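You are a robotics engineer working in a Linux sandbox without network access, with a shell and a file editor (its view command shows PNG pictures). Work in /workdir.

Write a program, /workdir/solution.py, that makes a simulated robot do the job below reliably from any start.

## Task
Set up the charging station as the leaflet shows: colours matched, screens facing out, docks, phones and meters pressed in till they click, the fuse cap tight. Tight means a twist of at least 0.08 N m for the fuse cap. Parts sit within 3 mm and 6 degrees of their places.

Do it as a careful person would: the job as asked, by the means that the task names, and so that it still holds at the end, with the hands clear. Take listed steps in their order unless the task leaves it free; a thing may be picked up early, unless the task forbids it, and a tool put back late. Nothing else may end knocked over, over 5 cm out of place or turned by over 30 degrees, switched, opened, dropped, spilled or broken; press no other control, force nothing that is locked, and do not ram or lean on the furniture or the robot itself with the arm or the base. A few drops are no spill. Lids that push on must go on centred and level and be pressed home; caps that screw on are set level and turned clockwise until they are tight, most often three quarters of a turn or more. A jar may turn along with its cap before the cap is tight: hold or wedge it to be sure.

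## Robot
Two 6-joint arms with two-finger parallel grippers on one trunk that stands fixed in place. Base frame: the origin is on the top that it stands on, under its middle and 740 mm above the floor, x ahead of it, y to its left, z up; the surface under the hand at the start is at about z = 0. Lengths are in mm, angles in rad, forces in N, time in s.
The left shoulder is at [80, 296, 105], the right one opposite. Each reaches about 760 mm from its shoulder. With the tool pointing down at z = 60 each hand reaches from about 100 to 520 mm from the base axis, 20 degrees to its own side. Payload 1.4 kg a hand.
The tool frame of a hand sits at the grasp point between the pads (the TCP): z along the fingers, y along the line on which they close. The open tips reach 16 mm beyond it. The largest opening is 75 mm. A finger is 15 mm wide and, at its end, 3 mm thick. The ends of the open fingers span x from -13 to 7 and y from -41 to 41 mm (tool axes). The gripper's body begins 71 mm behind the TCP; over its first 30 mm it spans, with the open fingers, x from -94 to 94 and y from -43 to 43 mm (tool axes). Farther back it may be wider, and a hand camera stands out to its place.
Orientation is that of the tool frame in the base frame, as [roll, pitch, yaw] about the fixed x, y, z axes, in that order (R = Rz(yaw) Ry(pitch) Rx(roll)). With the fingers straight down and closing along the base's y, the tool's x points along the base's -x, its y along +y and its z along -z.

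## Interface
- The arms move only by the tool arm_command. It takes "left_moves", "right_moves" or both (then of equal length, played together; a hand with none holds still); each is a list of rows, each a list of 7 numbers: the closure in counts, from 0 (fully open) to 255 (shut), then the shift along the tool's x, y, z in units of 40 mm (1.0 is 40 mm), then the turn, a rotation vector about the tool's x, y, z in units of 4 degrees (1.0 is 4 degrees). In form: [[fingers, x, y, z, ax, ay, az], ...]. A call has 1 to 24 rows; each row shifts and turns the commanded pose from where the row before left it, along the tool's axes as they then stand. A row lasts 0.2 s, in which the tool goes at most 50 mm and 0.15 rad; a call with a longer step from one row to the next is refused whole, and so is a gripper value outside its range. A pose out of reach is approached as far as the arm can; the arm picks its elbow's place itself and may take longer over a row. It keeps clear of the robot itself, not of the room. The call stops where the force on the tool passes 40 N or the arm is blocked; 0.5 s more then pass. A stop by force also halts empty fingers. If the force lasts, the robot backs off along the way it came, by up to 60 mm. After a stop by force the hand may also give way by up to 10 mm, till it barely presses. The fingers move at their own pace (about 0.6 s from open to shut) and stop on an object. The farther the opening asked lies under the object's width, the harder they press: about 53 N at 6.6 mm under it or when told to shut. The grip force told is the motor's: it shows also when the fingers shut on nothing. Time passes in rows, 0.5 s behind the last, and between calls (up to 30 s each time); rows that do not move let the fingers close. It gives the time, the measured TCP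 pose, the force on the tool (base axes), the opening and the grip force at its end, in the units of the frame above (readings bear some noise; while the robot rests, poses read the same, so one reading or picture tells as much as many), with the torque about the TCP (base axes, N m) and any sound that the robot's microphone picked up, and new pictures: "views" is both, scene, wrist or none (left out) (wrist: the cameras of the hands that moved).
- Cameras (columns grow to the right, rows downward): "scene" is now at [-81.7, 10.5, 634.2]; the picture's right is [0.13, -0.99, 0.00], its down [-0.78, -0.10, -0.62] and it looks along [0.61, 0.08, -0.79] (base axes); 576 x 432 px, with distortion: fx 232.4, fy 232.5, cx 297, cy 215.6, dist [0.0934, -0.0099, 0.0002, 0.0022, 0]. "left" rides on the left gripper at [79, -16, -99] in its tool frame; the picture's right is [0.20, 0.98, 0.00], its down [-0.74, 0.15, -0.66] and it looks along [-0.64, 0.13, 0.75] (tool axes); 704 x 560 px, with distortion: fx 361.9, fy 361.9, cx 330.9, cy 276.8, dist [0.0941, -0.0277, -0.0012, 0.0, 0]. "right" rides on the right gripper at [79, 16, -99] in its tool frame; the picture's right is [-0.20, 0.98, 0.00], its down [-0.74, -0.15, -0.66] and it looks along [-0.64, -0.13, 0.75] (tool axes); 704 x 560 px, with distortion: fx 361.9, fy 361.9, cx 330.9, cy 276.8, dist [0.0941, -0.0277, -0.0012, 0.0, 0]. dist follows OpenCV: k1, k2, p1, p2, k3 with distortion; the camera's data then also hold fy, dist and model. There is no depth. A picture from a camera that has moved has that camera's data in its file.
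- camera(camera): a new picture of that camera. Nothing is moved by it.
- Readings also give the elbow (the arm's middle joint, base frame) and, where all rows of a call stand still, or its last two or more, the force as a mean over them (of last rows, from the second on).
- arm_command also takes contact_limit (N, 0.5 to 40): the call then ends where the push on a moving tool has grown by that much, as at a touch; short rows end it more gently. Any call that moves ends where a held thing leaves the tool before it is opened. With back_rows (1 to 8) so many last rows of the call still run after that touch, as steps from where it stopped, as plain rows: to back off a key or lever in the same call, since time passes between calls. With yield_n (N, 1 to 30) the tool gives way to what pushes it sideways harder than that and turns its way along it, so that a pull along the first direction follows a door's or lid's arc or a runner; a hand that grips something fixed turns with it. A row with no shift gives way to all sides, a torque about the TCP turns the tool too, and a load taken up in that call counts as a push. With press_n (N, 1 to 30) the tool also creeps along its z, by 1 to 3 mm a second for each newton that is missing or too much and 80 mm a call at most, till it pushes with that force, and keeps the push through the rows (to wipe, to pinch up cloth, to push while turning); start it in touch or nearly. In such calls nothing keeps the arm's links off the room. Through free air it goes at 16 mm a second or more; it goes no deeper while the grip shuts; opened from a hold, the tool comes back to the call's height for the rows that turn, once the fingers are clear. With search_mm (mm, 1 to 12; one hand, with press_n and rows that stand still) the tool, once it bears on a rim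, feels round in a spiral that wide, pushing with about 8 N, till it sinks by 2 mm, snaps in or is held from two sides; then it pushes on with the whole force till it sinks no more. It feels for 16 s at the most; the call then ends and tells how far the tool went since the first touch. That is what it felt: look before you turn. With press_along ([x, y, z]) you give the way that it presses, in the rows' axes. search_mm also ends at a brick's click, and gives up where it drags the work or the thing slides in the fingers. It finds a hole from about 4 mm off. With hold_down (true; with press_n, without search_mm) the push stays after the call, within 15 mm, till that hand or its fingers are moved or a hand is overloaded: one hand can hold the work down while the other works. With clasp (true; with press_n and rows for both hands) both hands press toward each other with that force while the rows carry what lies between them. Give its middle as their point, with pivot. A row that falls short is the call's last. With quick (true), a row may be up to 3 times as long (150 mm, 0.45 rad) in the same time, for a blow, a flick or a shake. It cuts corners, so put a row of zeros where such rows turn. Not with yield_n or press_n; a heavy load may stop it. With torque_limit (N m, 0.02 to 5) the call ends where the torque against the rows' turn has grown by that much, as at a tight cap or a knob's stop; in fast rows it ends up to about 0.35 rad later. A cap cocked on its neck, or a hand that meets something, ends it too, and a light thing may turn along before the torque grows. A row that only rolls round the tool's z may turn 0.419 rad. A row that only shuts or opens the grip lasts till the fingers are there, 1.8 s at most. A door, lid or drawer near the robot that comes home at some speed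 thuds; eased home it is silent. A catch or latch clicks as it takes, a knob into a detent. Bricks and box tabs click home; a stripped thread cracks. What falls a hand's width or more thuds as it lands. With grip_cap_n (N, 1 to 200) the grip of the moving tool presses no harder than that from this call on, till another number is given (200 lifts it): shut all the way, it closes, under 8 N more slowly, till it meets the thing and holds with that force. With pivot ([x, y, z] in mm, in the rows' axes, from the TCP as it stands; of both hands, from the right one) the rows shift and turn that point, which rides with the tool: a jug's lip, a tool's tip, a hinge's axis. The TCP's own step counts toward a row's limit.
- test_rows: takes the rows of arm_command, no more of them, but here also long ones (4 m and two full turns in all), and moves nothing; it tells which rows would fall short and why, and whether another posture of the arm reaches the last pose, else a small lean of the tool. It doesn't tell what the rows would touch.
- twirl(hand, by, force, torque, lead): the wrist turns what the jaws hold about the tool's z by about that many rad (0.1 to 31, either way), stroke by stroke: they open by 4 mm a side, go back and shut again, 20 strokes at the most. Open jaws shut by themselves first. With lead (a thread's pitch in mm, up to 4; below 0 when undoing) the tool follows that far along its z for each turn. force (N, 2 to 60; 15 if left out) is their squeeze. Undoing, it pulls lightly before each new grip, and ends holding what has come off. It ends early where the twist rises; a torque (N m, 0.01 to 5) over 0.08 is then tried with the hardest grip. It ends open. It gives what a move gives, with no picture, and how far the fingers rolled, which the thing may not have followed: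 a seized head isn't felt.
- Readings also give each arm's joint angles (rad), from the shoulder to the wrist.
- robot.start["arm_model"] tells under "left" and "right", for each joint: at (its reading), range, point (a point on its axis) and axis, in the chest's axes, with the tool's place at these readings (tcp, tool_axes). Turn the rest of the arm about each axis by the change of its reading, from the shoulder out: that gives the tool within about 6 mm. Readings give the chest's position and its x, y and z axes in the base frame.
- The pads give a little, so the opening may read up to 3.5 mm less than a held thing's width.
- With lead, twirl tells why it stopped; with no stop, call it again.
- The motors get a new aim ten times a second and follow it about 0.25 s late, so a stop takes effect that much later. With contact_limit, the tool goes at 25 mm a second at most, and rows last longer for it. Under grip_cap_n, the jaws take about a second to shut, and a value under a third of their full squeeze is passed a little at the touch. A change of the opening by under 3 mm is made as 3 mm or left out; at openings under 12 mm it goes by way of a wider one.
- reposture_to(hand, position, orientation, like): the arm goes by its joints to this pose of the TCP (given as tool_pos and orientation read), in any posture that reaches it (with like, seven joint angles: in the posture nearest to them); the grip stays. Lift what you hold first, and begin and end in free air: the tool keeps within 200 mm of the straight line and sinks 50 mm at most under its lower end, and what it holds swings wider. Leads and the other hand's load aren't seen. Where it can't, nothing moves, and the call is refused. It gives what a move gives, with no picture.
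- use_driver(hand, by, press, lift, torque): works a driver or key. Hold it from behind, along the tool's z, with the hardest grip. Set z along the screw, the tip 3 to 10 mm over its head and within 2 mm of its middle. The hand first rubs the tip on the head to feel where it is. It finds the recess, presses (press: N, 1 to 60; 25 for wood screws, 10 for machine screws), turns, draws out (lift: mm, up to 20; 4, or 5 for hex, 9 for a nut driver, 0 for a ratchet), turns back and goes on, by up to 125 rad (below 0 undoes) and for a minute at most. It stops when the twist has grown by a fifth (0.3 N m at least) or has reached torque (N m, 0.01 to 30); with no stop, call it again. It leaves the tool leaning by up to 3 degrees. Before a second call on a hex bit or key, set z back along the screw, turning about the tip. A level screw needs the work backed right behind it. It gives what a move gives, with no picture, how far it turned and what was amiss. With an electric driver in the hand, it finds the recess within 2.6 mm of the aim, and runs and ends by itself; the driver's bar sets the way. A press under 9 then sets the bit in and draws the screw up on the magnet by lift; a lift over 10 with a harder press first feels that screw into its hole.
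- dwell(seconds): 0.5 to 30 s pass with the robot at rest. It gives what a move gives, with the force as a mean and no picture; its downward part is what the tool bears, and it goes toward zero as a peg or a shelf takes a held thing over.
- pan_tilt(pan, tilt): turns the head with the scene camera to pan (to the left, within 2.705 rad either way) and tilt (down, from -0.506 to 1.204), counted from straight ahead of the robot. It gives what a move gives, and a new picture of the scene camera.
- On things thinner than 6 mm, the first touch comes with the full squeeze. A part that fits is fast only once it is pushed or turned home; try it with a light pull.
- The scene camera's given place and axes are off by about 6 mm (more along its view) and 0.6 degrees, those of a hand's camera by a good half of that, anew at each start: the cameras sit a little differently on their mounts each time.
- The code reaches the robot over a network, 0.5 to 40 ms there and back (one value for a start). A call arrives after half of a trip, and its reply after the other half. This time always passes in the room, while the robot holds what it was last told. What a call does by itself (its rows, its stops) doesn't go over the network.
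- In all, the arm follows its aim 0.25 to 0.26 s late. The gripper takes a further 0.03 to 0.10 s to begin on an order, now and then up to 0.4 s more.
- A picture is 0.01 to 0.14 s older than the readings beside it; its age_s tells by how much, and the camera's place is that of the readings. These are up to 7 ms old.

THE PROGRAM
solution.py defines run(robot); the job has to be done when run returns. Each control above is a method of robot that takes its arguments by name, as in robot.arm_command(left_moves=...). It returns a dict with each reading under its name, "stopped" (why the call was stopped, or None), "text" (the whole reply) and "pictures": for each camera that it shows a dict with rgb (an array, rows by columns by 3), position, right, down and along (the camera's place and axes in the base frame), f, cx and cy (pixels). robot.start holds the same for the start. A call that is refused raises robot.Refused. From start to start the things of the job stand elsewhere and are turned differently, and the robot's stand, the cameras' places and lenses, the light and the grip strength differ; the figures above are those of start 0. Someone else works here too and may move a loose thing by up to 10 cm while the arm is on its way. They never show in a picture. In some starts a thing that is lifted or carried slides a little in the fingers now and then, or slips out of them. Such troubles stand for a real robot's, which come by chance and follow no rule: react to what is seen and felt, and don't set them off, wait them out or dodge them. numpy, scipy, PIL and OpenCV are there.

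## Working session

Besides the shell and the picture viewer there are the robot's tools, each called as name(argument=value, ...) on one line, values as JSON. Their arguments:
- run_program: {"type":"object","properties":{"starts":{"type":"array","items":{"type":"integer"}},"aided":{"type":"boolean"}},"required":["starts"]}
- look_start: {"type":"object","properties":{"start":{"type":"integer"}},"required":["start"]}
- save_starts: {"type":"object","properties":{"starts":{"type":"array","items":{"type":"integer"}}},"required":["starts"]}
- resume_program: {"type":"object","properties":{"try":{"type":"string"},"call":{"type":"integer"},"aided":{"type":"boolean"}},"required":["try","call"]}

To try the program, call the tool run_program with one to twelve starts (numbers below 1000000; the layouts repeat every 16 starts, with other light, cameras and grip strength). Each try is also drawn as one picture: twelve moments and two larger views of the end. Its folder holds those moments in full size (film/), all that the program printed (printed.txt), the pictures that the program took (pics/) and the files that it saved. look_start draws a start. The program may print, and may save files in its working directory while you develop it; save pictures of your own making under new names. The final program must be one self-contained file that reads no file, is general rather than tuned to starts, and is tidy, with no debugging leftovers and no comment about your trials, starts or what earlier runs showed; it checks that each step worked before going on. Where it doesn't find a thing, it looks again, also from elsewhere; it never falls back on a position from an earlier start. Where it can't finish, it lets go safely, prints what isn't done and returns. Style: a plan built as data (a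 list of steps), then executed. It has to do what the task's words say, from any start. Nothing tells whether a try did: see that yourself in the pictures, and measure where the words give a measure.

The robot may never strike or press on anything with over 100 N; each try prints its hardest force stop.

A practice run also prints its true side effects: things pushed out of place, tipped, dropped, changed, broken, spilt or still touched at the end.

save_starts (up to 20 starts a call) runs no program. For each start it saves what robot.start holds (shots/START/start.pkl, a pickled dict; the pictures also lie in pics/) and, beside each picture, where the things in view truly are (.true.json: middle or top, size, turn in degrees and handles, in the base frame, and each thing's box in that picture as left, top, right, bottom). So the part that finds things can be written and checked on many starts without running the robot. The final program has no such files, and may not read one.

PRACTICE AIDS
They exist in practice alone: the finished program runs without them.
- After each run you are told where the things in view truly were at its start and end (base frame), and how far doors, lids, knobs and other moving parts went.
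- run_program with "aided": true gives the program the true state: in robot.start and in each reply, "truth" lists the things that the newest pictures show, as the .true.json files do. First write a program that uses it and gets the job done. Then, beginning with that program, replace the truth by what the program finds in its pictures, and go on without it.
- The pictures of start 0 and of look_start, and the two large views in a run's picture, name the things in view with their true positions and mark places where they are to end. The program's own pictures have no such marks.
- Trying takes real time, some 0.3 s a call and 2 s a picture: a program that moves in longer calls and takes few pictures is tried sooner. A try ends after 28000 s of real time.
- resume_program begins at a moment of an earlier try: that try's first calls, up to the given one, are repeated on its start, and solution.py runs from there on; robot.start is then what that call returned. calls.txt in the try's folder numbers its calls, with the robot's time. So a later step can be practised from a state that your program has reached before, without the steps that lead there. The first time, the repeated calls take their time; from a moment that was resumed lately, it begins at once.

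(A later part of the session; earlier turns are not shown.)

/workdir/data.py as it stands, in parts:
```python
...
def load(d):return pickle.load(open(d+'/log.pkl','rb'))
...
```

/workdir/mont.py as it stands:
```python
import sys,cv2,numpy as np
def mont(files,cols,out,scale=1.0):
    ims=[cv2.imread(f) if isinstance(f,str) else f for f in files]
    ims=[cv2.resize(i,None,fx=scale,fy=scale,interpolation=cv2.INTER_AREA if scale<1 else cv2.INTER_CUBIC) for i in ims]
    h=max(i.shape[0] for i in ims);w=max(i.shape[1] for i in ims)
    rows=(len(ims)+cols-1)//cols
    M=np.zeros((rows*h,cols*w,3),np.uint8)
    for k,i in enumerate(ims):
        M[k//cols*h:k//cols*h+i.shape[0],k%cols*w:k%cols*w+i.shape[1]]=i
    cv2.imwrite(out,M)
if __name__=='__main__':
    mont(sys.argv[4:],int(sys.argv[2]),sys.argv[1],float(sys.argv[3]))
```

```bash
cd /workdir && cat devtail.py exp.py build.py dev.py
```

```text
# ---- dev only
import pickle,os,sys,time,traceback
np.set_printoptions(precision=2,suppress=True,linewidth=200)
_src=open('/workdir/dev.py').read();exec(_src[_src.index('def show'):_src.index('from mont')])
DEV=dict(clock=0,n=0,job=None,log=None,pic=0,last=None,img=True)
def say(*a):
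    print('%6.1f #%d'%(DEV['clock'],DEV['n']),*a,file=DEV['log'],flush=True)
class Tap:
    def __init__(s,r):
        s.r=r;s.start=r.start;s.Refused=r.Refused;s.f=open('tape.pkl','wb') if not isinstance(r,Replay) else None
        if s.f:pickle.dump(r.start,s.f)
    def __getattr__(s,name):
        def call(**k):
            rep=getattr(s.r,name)(**k);DEV['n']+=1;DEV['clock']=rep.get('clock',DEV['clock']);DEV['last']=rep
            if s.f:
                r2=dict(rep);r2['pictures']={c:{**p,'rgb':cv2.imencode('.png',np.asarray(p['rgb']),[16,1])[1]} for c,p in (rep.get('pictures') or {}).items()};pickle.dump((name,k,r2),s.f);s.f.flush()
            extra=[l for l in rep.get('text','').splitlines() if not l.startswith(('left','right','clock','chest','head'))]
            if (extra or rep.get('stopped')) and name!='camera':say('   TEXT',name,rep.get('stopped'),extra)
            return rep
        return call
class Replay:
    class Refused(Exception):pass
    def __init__(s,d):s.f=open(d+'/tape.pkl','rb');s.start=pickle.load(s.f)
    def __getattr__(s,name):
        def call(**k):
            n,k0,rep=pickle.load(s.f);assert n==name,(n,name)
            for p in rep['pictures'].values():p['rgb']=cv2.imdecode(p['rgb'],1)
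            return rep
        return call
class Resumed(Exception):pass
class Switch:
    def __init__(s,d,n,live):s.rep=Replay(d);s.start=s.rep.start;s.n=n;s.live=live;s.Refused=live.Refused
    def __getattr__(s,name):
        s.n-=1
        if s.n==-1:raise Resumed
        return getattr(s.rep if s.n>=0 else s.live,name)
def wrap_method(cls,name,after):
    old=getattr(cls,name)
    def new(self,*a,**k):
        r=old(self,*a,**k);after(self,r,*a,**k);return r
    setattr(cls,name,new)
FITS=[]
def _acc(b,r,v,t,f):
    FITS.append((v,f))
    if f.count>=6:say('   fit',t.name,'ok' if r else 'NO',f.count,'%.2f'%f.support,gap(f.guess,f.T)*np.repeat([1,57.3],3))
wrap_method(Bench,'accept',_acc)
_F=Fit.__init__
def _fi(s,*a,**k):_F(s,*a,**k);DEV['fit']=s
Fit.__init__=_fi
def _held(b,r,v):
    f=DEV['fit'];FITS.append((v,f));say('   held',r,f.count,'%.2f'%f.support,gap(f.guess,f.T)*np.repeat([1,57.3],3),'sd',np.sqrt(np.diag(f.cov))*np.repeat([1,57.3],3))
wrap_method(Bench,'see_held',_held)
def flush_pics():
    if FITS and DEV['img']:
        v=FITS[0][0];os.makedirs('dbg',exist_ok=True);cv2.imwrite('dbg/%04d.jpg'%v.n,show(v,[f for _,f in FITS],flip=v.arm is not None),[1,92])
    FITS.clear()
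_V=Survey.view
def _view(s,p,arm=None):
    flush_pics();v=_V(s,p,arm);v.n=DEV['n'];return v
Survey.view=_view
wrap_method(Job,'look_at',lambda j,r,a,s:say('  miss',r*np.repeat([1,57.3],3),'depth',s.depth,'F',a.force))
def _rt(j,r,p,s):say('ROUTE',p.name,p.T[:3,3],'%.0f'%np.degrees(yaw_of(p.T)),[(g.arm.side,'t%.0f z%.0f w%.0f'%(np.degrees(np.arccos(-g.T[2,2])),apply(g.T,PINCH)[2],g.width),s.T[:2,3]) for g,s in r])
wrap_method(Job,'route',_rt)
def _fol(a,r,path,pace=1,**k):
    want=np.reshape(path,(-1,6))[-1];T=a.chain.forward(want)[0][0];pt=a.in_hand[:3,3] if a.held else PINCH
    say('    move',a.side[0],pace,'err',apply(a.tool,pt)-apply(T,pt),'dq',((a.angles-want)*1000).round(),'lag',((a.aim-a.q)*1000).round(),r or '')
wrap_method(Arm,'follow',_fol)
wrap_method(Arm,'press',lambda a,r,g,f,**k:say('    press',np.reshape(f,(-1,3))[-1],apply(a.tool,a.foot)-apply(a.chain.forward(g)[0][0],a.foot),'F',a.force,r or ''))
wrap_method(Arm,'sight',lambda a,r,p:say('      sight',(r*1000)[[1,3,4]].round(),apply(a.tool,a.foot)-p))
wrap_method(Arm,'lower',lambda a,r,p,b,**k:say('    lower',apply(a.tool,a.foot)-p,'F',a.force))
wrap_method(Arm,'set_fingers',lambda a,r,o,**k:say('    fingers',o,a.opening,a.reply[a.side+'_grip_force']))
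_run=run
def run(robot):
    DEV['log']=open('log.txt','w');t0=time.process_time();robot=Tap(robot)
    try:
        if os.path.exists('/workdir/exp.py'):
            exec(open('/workdir/exp.py').read(),globals());experiment(robot,int(os.getcwd().split('start')[-1]))
        else:_run(robot)
    except Exception:
        say(traceback.format_exc());print(traceback.format_exc()[-400:])
    flush_pics();print('clock %.0f calls %d cpu %.0f'%(DEV['clock'],DEV['n'],time.process_time()-t0))
def experiment(robot,n):
    old={};exec(open('/workdir/runs/008_start5/solution.py').read().split('# ---- dev only')[0],old)
    jo=old['Job'](Switch('/workdir/runs/008_start5',92,robot));DEV['img']=False
    try:
        jo.survey_bench()
        for a in jo.arms:jo.calibrate(a)
        jo.install(jo.meters[0],jo.seats['meter','red'])
    except Resumed:pass
    j=jo;j.__class__=Job;j.survey.__class__=Survey
    for a in j.arms:a.__class__=Arm
    DEV['img']=True;say('RESUMED')
    a=j.arms[1];seat=j.seats['meter','red']
    for off in (-4.3,-3.3,-5.3,-2.3):
        off=np.array([off,0,-.7]);at=lambda h:shifted(j.holding(a,seat,h),off)
        a.settle();a.follow(a.line(at(seat.depth+16)),.2);a.follow(a.line(at(seat.depth+8)),.1,look=True);j.look_at(a,seat)
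        rim=apply(seat.T,(0,0,seat.depth))+off
        a.steer(rim);a.lower(rim,3.5,look=True)
        if j.look_at(a,seat)[2]<seat.depth-3:break
        t=np.arange(10)*2*np.pi/8
        a.press(a.angles,[(0,0,-2),(0,0,-4),*np.c_[3*np.cos(t),3*np.sin(t),-4+0*t],(0,0,-2)],look=True)
        if j.look_at(a,seat)[2]<seat.depth-3:break
    else:return
    off=np.r_[j.misfit(a,seat)[:2],0]
    a.follow(a.line(at(-1)),.08,look=True);j.look_at(a,seat)
    q=a.solve(at(0))[0][0]
    for f in (5,10,14,18,22,26,30):
        a.press(q,np.outer([f-3,f],-Z))
        if a.sounds:break
    a.press(q,np.outer([f/2,0],-Z),look=True);j.look_at(a,seat)
    j.release(a,seat)
    V=[]
    for v in j.views_of(apply(seat.T,(0,0,30)),95,7):
        j.see(v,j.meters[0]);V.append(v)
import glob,sys
s=''.join(open(f).read() for f in sorted(glob.glob('/workdir/src/*.py')))
if 'final' not in sys.argv:s+=open('/workdir/devtail.py').read()
open('/workdir/solution.py','w').write(s);print(len(s.splitlines()),'lines')
import pickle,glob,time,sys,os
for _f in sorted(glob.glob('/workdir/src/*.py')): exec(compile(open(_f).read(),_f,'exec'))
np.set_printoptions(precision=2,suppress=True,linewidth=200)
def show(view,fits=(),crop=None,scale=1,flip=True,pts=(),pad=30,size=None):
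    im=(255*np.clip(view.image/1.25,0,1)**.7).astype(np.uint8)[...,::-1]
    if crop is True:
        uv=np.concatenate([f.edges.uv for f in fits if f.count>=6]+[p for p in pts]);lo=np.maximum(uv.min(0)-pad,0).astype(int);hi=np.minimum(uv.max(0)+pad,view.size).astype(int);crop=(*lo,*hi)
    x0,y0,x1,y1=crop or (0,0,*view.size)
    if size:scale=min(size[0]/(x1-x0),size[1]/(y1-y0))
    im=cv2.resize(np.ascontiguousarray(im[y0:y1,x0:x1]),None,fx=scale,fy=scale,interpolation=cv2.INTER_CUBIC)
    def dots(uv,col):
        for u in np.rint((uv-(x0,y0)+.5)*scale-.5).astype(int):
            if 0<=u[0]<im.shape[1] and 0<=u[1]<im.shape[0]:im[u[1]:u[1]+1+(scale>2.5),u[0]:u[0]+1+(scale>2.5)]=col
    for f in fits:
        if f.count>=6:dots(f.edges.uv[f.found],(0,255,0));dots(f.edges.uv[~f.found],(255,0,255))
    for p in pts:dots(p,(0,255,255))
    return np.ascontiguousarray(im[::-1,::-1]) if flip else im
from mont import mont
from scipy.spatial import cKDTree
def tune(build,P,keys,fits,rounds=4,reach=(4,3,2,2,2,2,2,2),covs=None,pri=3.):
    """refine model parameters P[keys] over fits (each keeps its own pose and prior)"""
    for it in range(rounds):
        sh=build(P);alt=[build({**P,k:P[k]+.05}) for k in keys]
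        H=np.eye(len(keys))/pri**2;g=np.zeros(len(keys));rs=[]
        for f in fits:
            f.shape=sh;f.refine(reach[it],reach[it]/3);e=Edges(f.view,sh,f.T,f.others,2.5)
            if e.count<10:continue
            off,tr=e.nearest(reach[it]);w=tr*e.weight**2/(1+(off/(reach[it]/3))**2)**2/.09;D=[]
            for s2 in alt:
                e2=Edges(f.view,s2,f.T,f.others,2.5);dd,ii=cKDTree(np.c_[e2.uv,30*e2.normal]).query(np.c_[e.uv,30*e.normal])
                D.append(np.where(dd<2.5,((e2.uv[ii]-e.uv)*e.normal).sum(1),0)/.05)
            D=np.clip(np.array(D).T,-8,8);C=np.linalg.inv(e.J.T@(w[:,None]*e.J)+f.prior);B=D.T@(w[:,None]*e.J)
            H+=D.T@(w[:,None]*D)-B@C@B.T;g+=D.T@(w*off)-B@C@(e.J.T@(w*off)-f.prior@gap(f.guess,f.T));rs.append(off[tr>.3])
        d=np.linalg.solve(H,g)
        for k,x in zip(keys,d):P[k]=float(P[k]+x)
    sd=np.sqrt(np.diag(np.linalg.inv(H)))
    print('med|res| %.3f'%np.median(abs(np.concatenate(rs))),'support %.2f'%np.mean([f.support for f in fits]),' '.join(f'{k}={P[k]:.2f}({s:.2f})' for k,s in zip(keys,sd)))
    return P
```

View /workdir/start0/pics/000_scene.png

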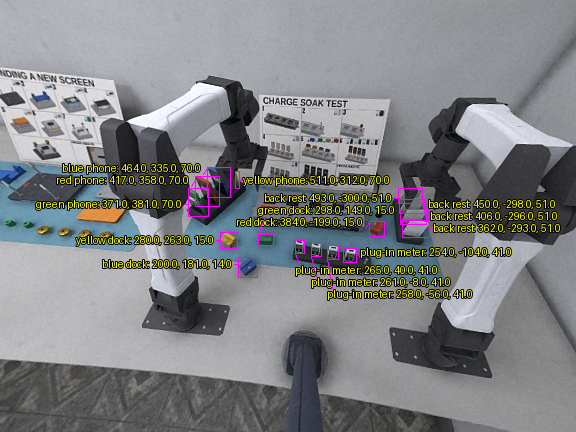

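```bash
cd /workdir && ls runs | tr '\n' ' '; ls runs/008_start5; cat runs/016_start5/log.txt | sed -n '/RESUMED/,$p' | cut -c1-190 | head -70; cat shots/0/pics/*scene*.true.json | head -60
```

```text
002_start14 003_start0 004_start0 004_start2 004_start5 005_start0 006_start0 006_start1 006_start2 006_start3 006_start4 006_start5 006_start6 006_start7 007_start24 007_start25 007_start26 007_start27 007_start28 007_start29 007_start30 008_start0 008_start1 008_start2 008_start5 009_start1 009_start2 009_start5 010_start1 010_start2 011_start1 011_start2 012_start1 012_start2 013_start5 014_start5 015_start1 015_start2 016_start5 calls.txt
dbg
film
film.png
log.txt
pics
printed.txt
solution.py
tape.pkl
   0.0 #0 RESUMED
 130.9 #2     move r 0.2 err [-0.82 -0.34 -0.49] dq [-0.  1. -2.  4. -4.  2.] lag [  6.  20. -12.   9.  17.   9.] 
 132.6 #3     move r 0.1 err [-0.73 -1.51 -1.22] dq [ -1.  13. -25.  23.  -2.   1.] lag [  1. -34.  38. -37.  15. -14.] 
 132.6 #3    held True 302 0.84 [-0.18 -0.    0.04  0.01  0.08 -0.04] sd [0.27 0.09 0.06 0.15 0.38 0.4 ]
 132.6 #3    fit station ok 456 0.95 [ 0.01 -0.02  0.28 -0.01  0.01  0.03]
 132.6 #3   miss [-5.27 -1.5  17.82 -0.52  0.48 -0.12] depth 12 F [ 0.3  0.5 -0.2]
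 132.6 #3       sight [ 14. -10.   1.] [-0.97 -1.46  6.54]
 133.7 #4       sight [11.  2.  1.] [0.33 1.21 5.75]
 133.7 #4       sight [17.  0.  1.] [0.33 1.21 9.25]
 135.1 #5     lower [-0.17  0.19 -2.94] F [-1.3 -3.9  0.3]
 135.1 #5    held True 300 0.72 [ 2.05  0.02  0.14  0.14 -2.43 -0.28] sd [0.37 0.08 0.07 0.17 0.49 0.46]
 135.1 #5    fit station ok 457 0.94 [-0.04  0.05 -0.35  0.03  0.05  0.  ]
 135.1 #5   miss [-2.43  0.12  8.76 -0.69 -1.79 -0.38] depth 12 F [-1.3 -3.9  0.3]
 136.8 #6     move r 0.08 err [ 0.5  -0.22  3.86] dq [  4.   4. -19.  14.  14.   0.] lag [-10. -25.  32. -28. -27. -11.] 
 136.8 #6    held True 298 0.75 [ 0.13 -0.04  0.15 -0.11 -0.74 -0.02] sd [0.26 0.08 0.07 0.16 0.38 0.41]
 136.8 #6    fit station ok 476 0.91 [ 0.01 -0.42 -0.06  0.01 -0.09 -0.14]
 136.8 #6   miss [-2.15  0.2   3.06 -0.38 -1.34 -0.  ] depth 12 F [1.8 5.  3.5]
 138.1 #7     press [-0. -0. -5.] [-1.98  0.45  0.26] F [ 0.1 -0.1  6.9] 
 139.2 #8     press [ -0.  -0. -10.] [-3.26 -0.68 -1.36] F [-2.3 -3.5 11.4] 
 140.4 #9     press [ -0.  -0. -14.] [-4.15 -1.35 -3.01] F [-1.1 -1.7 16.9] 
 141.5 #10     press [ -0.  -0. -18.] [-5.44 -2.92 -6.37] F [-0.3 -0.8 22.5] 
 142.6 #11    TEXT arm_command None ['heard: snap']
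 142.6 #11     press [ -0.  -0. -22.] [ -6.47  -2.85 -10.03] F [ 1.   2.1 26.1] 
 144.2 #12     press [-0. -0. -0.] [-0.52  0.55  0.86] F [-1.5 -2.3 -0.6] 
 144.2 #12    held True 278 0.74 [-0.46  0.04 -0.06  0.06  0.84 -0.04] sd [0.38 0.08 0.05 0.16 0.46 0.43]
 144.2 #12    fit station ok 481 0.93 [-0.6   0.42 -0.75 -0.08  0.16  0.17]
 144.2 #12   miss [-2.5   0.33  1.55  0.    0.73 -0.06] depth 12 F [-1.5 -2.3 -0.6]
 145.2 #13     fingers 34.0 34.0 0.1
 147.8 #14     move r 0.25 err [-0.08 -0.35 -0.15] dq [ -1. -54. 108. -61.  -3.  -3.] lag [   7.   74. -121.   75.   16.   14.] 
 147.8 #14    fit station ok 469 0.93 [0.15 0.97 0.75 0.17 0.02 0.05]
 147.8 #14    fit meter ok 312 0.84 [-2.33  0.26  2.11  0.14  0.97  0.01]
 150.6 #16     move r 1.0 err [ 0.11 -0.02 -6.17] dq [  1.   5.  15. -10.   2.  -5.] lag [ -6. -25.  -1.  -3. -15.  -6.] 
 150.6 #16    fit station ok 635 0.94 [ 1.46 -0.2   0.25  0.09 -0.22 -0.04]
 150.6 #16    fit meter ok 254 0.87 [-1.3  -0.13  0.61 -0.17  0.67  0.3 ]
 154.2 #18     move r 1.0 err [-0.58 -0.22 -4.92] dq [ 1.  8.  3.  0.  2. -1.] lag [ -7. -28.  11. -14. -15. -10.] 
 154.2 #18    fit station ok 564 0.98 [ 0.54 -0.55 -0.7   0.16 -0.07  0.09]
 154.2 #18    fit meter ok 235 0.66 [-1.36 -0.66  0.86  0.14  0.02  1.12]
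 157.9 #20     move r 1.0 err [-0.8  -1.05 -0.02] dq [ 1. -7. 11. -2.  5.  2.] lag [ -7.  27. -25.  16. -18. -13.] 
 157.9 #20    fit station ok 360 0.85 [ 1.78  0.89 -1.64  0.32 -0.1   0.05]
 157.9 #20    fit meter ok 105 0.67 [-0.12  0.29  0.54  0.21 -0.23 -0.57]
 162.8 #22     move r 1.0 err [ 0.26 -0.69 -2.82] dq [-2.  4.  2.  0. -4. -1.] lag [  8. -24.  11. -14.  17.  12.] 
 162.8 #22    fit station ok 379 0.84 [-1.87 -1.91  0.21  0.08  0.06 -0.09]
 162.8 #22    fit meter NO 223 0.60 [ 0.37 -0.17 -0.8  -0.19  0.03 -0.26]
 166.0 #24     move r 1.0 err [-1.11 -0.22 -3.89] dq [ 0.  0. 12. -8. -6. -1.] lag [  6. -21. -25.  21.  -7.  12.] 
 166.0 #24    fit station ok 545 0.96 [-0.01 -0.17  0.34  0.1   0.11  0.05]
 166.0 #24    fit meter ok 198 0.81 [-0.81 -0.57  0.15 -0.25 -0.02  0.22]
 169.7 #26     move r 1.0 err [-0.27 -0.17 -2.19] dq [-0.  5. -2.  4. -0.  4.] lag [ -5. -25.  16. -18. -13. -15.] 
 169.7 #26    fit station ok 437 0.97 [ 0.4  -1.06 -0.36  0.12 -0.18 -0.06]
 169.7 #26    fit meter NO 197 0.61 [ 0.08 -0.81  0.26  0.67 -0.68  0.15]
 172.6 #28     move r 1.0 err [ 0.44 -0.95 -3.63] dq [ 0.  1. 11. -9.  6.  0.] lag [ -6. -21. -25.  23.   7. -11.] 
 172.6 #28    fit station ok 454 0.93 [ 0.92 -0.53 -0.59  0.04 -0.12 -0.03]
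 172.6 #28    fit meter NO 164 0.61 [-0.37 -0.39  0.23 -0.08 -0.06  1.18]
{"time_s": 0.0, "things": [{"name": "back rest", "centre": [362.0, -293.0, 51.0], "size": [50.0, 4.0, 85.0], "yaw": -93.0, "tilt": 0, "foot_top_z": [8.0, 93.0], "box": [402, 220, 429, 237]}, {"name": "back rest", "centre": [406.0, -296.0, 51.0], "size": [50.0, 4.0, 85.0], "yaw": -93.0, "tilt": 0, "foot_top_z": [8.0, 93.0], "box": [400, 209, 426, 224]}, {"name": "back rest", "centre": [450.0, -298.0, 51.0], "size": [50.0, 4.0, 85.0], "yaw": -93.0, "tilt": 0, "foot_top_z": [8.0, 93.0], "box": [399, 199, 424, 213]}, {"name": "back rest", "centre": [493.0, -300.0, 51.0], "size": [50.0, 4.0, 85.0], "yaw": -93.0, "tilt": 0, "foot_top_z": [8.0, 93.0], "box": [398, 188, 422, 203]}, {"name": "red dock", "centre": [384.0, -199.0, 15.0], "size": [40.0, 28.0, 26.0], "yaw": -26.0, "tilt": 0, "foot_top_z": [2.0, 29.0], "box": [369, 221, 384, 236]}, {"name": "red phone", "centre": [417.0, 358.0, 70.0], "size": [58.0, 10.0, 124.0], "yaw": -116.0, "tilt": 0, "foot_top_z": [8.0, 132.0], "box": [195, 176, 219, 206]}, {"name": "plug-in meter", "centre": [265.0, 40.0, 41.0], "size": [24.0, 12.0, 62.0], "yaw": -94.0, "tilt": 0, "foot_top_z": [10.0, 72.0], "box": [295, 240, 304, 253]}, {"name": "yellow dock", "centre": [280.0, 263.0, 15.0], "size": [40.0, 28.0, 26.0], "yaw": 63.0, "tilt": 0, "foot_top_z": [2.0, 29.0], "box": [220, 232, 237, 248]}, {"name": "yellow phone", "centre": [511.0, 312.0, 70.0], "size": [58.0, 10.0, 124.0], "yaw": -116.0, "tilt": 0, "foot_top_z": [8.0, 132.0], "box": [235, 171, 239, 188]}, {"name": "plug-in meter", "centre": [261.0, -8.0, 41.0], "size": [24.0, 12.0, 62.0], "yaw": -94.0, "tilt": 0, "foot_top_z": [10.0, 72.0], "box": [311, 243, 321, 256]}, {"name": "green dock", "centre": [298.0, 149.0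, 15.0], "size": [40.0, 28.0, 26.0], "yaw": -87.0, "tilt": 0, "foot_top_z": [2.0, 29.0], "box": [258, 234, 273, 245]}, {"name": "green phone", "centre": [371.0, 381.0, 70.0], "size": [58.0, 10.0, 124.0], "yaw": -116.0, "tilt": 0, "foot_top_z": [8.0, 132.0], "box": [188, 188, 208, 216]}, {"name": "plug-in meter", "centre": [258.0, -56.0, 41.0], "size": [24.0, 12.0, 62.0], "yaw": -94.0, "tilt": 0, "foot_top_z": [10.0, 72.0], "box": [327, 245, 338, 259]}, {"name": "blue dock", "centre": [200.0, 181.0, 14.0], "size": [40.0, 28.0, 26.0], "yaw": 139.0, "tilt": 3, "foot_top_z": [0.0, 29.0], "box": [238, 257, 257, 277]}, {"name": "blue phone", "centre": [464.0, 335.0, 70.0], "size": [58.0, 10.0, 124.0], "yaw": -116.0, "tilt": 0, "foot_top_z": [8.0, 132.0], "box": [207, 167, 230, 197]}, {"name": "plug-in meter", "centre": [254.0, -104.0, 41.0], "size": [24.0, 12.0, 62.0], "yaw": -94.0, "tilt": 0, "foot_top_z": [10.0, 72.0], "box": [343, 248, 356, 262]}]}
```

```bash
cd /workdir && cat plantest.py; cat m1.py m2.py; python - <<'E'
import pickle
L=pickle.load(open('layouts.pkl','rb'));print(type(L),len(L));k=list(L)[0] if isinstance(L,dict) else 0;print(L[k] if len(str(L[k]))<1500 else str(L[k])[:1500])
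E
```

```text
from data import *
LAY=pickle.load(open('layouts.pkl','rb'))
def world(d):
    L=load(d)
    class R:start=L[0]['rep']
    b=Job(R);lay=LAY[d];z=np.zeros((6,6))
    b.survey.put(b.station,flat_pose(*lay['S'][:3,3]),z);b.survey.put(b.leaflet,lay['leaflet'],z)
    for k in RACKS:b.put(b.racks[k],lay[k],z)
    for ph,f in zip(b.phones.values(),(1,3,0,2)):b.seat(ph,Seat(b.racks['phone'],pose(RACKS['phone'][1][f]),24,SLOT_PLAY['phone']))
    for c in BAYS:b.put(b.docks[c],lay[c],z)
    b.put(b.cap,lay['dark'],z)
    for a in b.arms:a.q=a.parked
    return b
def desc(part,T,g):
    W=T@g.T;return '%s h%d t%d z%d'%(g.arm.side[0],np.degrees(np.arctan2(-W[1,0],-W[0,0])),np.degrees(np.arccos(-W[2,2])),apply(g.T,PINCH)[2])
if __name__=='__main__':
  for k in map(int,sys.argv[1:]):
    d=RUNS[k];b=world(d);t0=time.time();print('==',k,b.station.T[:2,3].round())
    steps=[(b.fuse,b.seats['fuse']),(b.cap,b.seats['cap'])]+[(p,b.seats['rest',c]) for p,c in zip(b.rests,BAYS)]+[(b.docks[c],b.seats['dock',c]) for c in BAYS]+[(b.phones[c],b.seats['phone',c]) for c in ('green','red','blue','yellow')]+[(p,b.seats['meter',c]) for p,c in zip(b.meters,BAYS)]
    o=[]
    for part,seat in steps:
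        t1=time.time()
        try:
            legs=b.route(part,seat);T=part.T;txt=[]
            for g,s in legs:txt.append(desc(part,T,g)+'>h%d'%np.degrees(yaw_of(s.T@g.T@pose(R=rot(Z,np.pi)))));T=s.T
        except Trouble as e:txt=['NONE']
        b.seat(part,seat);o.append(part.kind[:2]+': '+' + '.join(txt)+('(%.0fs)'%(time.time()-t1) if time.time()-t1>3 else ''))
    print(' | '.join(o),'%.0f s'%(time.time()-t0),flush=True)
import pickle,os
src=open('/workdir/solution.py').read();exec(src);DEV['log']=open('/dev/null','w')
live=Replay('/workdir/runs/016_start5')
exec(open('exp.py').read().replace("DEV['img']=True","DEV['img']=False").replace("V.append(v)","V.append(v);G.append((v,j.station.T.copy(),j.meters[0].T.copy(),DEV['fit']))"))
G=[];experiment(live,5)
pickle.dump([(dict(image=v.image,focus=v.focus,centre=v.centre,dist=v.dist,size=v.size,T=inv(S)@v.T,blinds=[]),inv(S)@M) for v,S,M,f in G],open('m1.pkl','wb'))
ims=[show(v,[f],crop=True,size=(390,500),pad=14) for v,S,M,f in G]
cv2.imwrite('v/a.png',np.vstack([np.hstack([cv2.copyMakeBorder(i,0,500-i.shape[0],0,390-i.shape[1],0) for i in row]) for row in (ims[:4],ims[3:7])]))
for v,S,M,f in G:print(inv(S)[:3,:3]@(v.T[:3,3]-M[:3,3]),gap(S@pose((-25,117,-10)),f.T)*np.repeat([1,57.3],3))
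exec(open('dev.py').read())
G=pickle.load(open('m1.pkl','rb'));V=[]
for d,M in G:
    v=View.__new__(View);v.__dict__.update(d);V.append(v)
def build(P):
    T=pose((P['dx']*.1,P['dy']*.1,0),rot(Y,P['pitch']/400)@rot(X,P['roll']/400)@rot(Z,P['yaw']/200))
    s=Shape([slab(0,(0,0,(P['z0']+P['z1'])/2),P['a'],(P['z1']-P['z0'])/2,P['b'],2.1,P['bev'],'any')],
      frame_marks((P['sx'],0,(P['s0']+P['s1'])/2),(P['s1']-P['s0'])/2*Z,P['sw']*Y,'dark')+frame_marks((P['sx'],0,(P['l0']+P['l1'])/2),(P['l1']-P['l0'])/2*Z,P['lw']*Y,'light')+frame_marks((0,0,P['z1']),P['px']*X,P['py']*Y,'dark'))
    return Shape([Solid(apply(T,o.points),o.tone) for o in s.solids],[(apply(T,a),apply(T,b),*r) for a,b,*r in s.marks])
P=dict(dx=0,dy=0,pitch=0,roll=0,yaw=0,z0=12,z1=62,a=12,b=6,bev=1.3,sx=-6,s0=17.7,s1=55.7,sw=9.65,l0=34.5,l1=52.9,lw=8.3,px=2.36,py=6.19)
S=pose((-25,117,-10));fits=[Fit(v,build(P),S,spread((.12,.12,.12),.06),search=False) for v in V]
P=tune(build,P,list(P),fits,rounds=8,reach=(4,4,3,3,2,2,2,2),pri=1.)
print([round(f.support,2) for f in fits])
ims=[show(v,[f],crop=True,size=(390,500),pad=14) for v,f in zip(V,fits)]
cv2.imwrite('v/a.png',np.hstack([cv2.copyMakeBorder(ims[k],0,500-ims[k].shape[0],0,390-ims[k].shape[1],0) for k in (0,1,3,5)]))
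for v in V:
    f=Fit(v,build(P),S,spread(3,2));print(gap(S,f.T)*np.repeat([1,57.3],3),round(f.support,2))
<class 'dict'> 15
{'S': array([[ 9.99975632e-01, -3.10772767e-03,  6.25116972e-03,
         4.09035071e+02],
       [ 3.11074796e-03,  9.99995050e-01, -4.73490217e-04,
         4.21827269e+01],
       [-6.24966730e-03,  4.92924493e-04,  9.99980349e-01,
         3.66125022e+01],
       [ 0.00000000e+00,  0.00000000e+00,  0.00000000e+00,
         1.00000000e+00]]), 'phone': array([[ 8.98794046e-01,  4.38371147e-01,  0.00000000e+00,
         4.40750000e+02],
       [-4.38371147e-01,  8.98794046e-01,  0.00000000e+00,
         3.46500000e+02],
       [ 0.00000000e+00,  0.00000000e+00,  1.00000000e+00,
         2.00000000e+00],
       [ 0.00000000e+00,  0.00000000e+00,  0.00000000e+00,
         1.00000000e+00]]), 'rest': array([[ 9.98629535e-01,  5.23359562e-02,  0.00000000e+00,
         4.27750000e+02],
       [-5.23359562e-02,  9.98629535e-01,  0.00000000e+00,
        -2.96750000e+02],
       [ 0.00000000e+00,  0.00000000e+00,  1.00000000e+00,
         2.00000000e+00],
       [ 0.00000000e+00,  0.00000000e+00,  0.00000000e+00,
         1.00000000e+00]]), 'meter': array([[ 9.97564050e-01,  6.97564737e-02,  0.00000000e+00,
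         2.57825845e+02],
       [-6.97564737e-02,  9.97564050e-01,  0.00000000e+00,
        -5.59415372e+01],
       [ 0.00000000e+00,  0.00000000e+00,  1.00000000e+00,
         2.00000000e+00],
       [ 0.00000000e+00,  0.00000000e+00,  0.00000000e+00,
         1.00000000e+00]]), 'red': array([[   0.43837115,   -0.89879405,    0.        ,  384.        ],
       [   0.89879405,  
```

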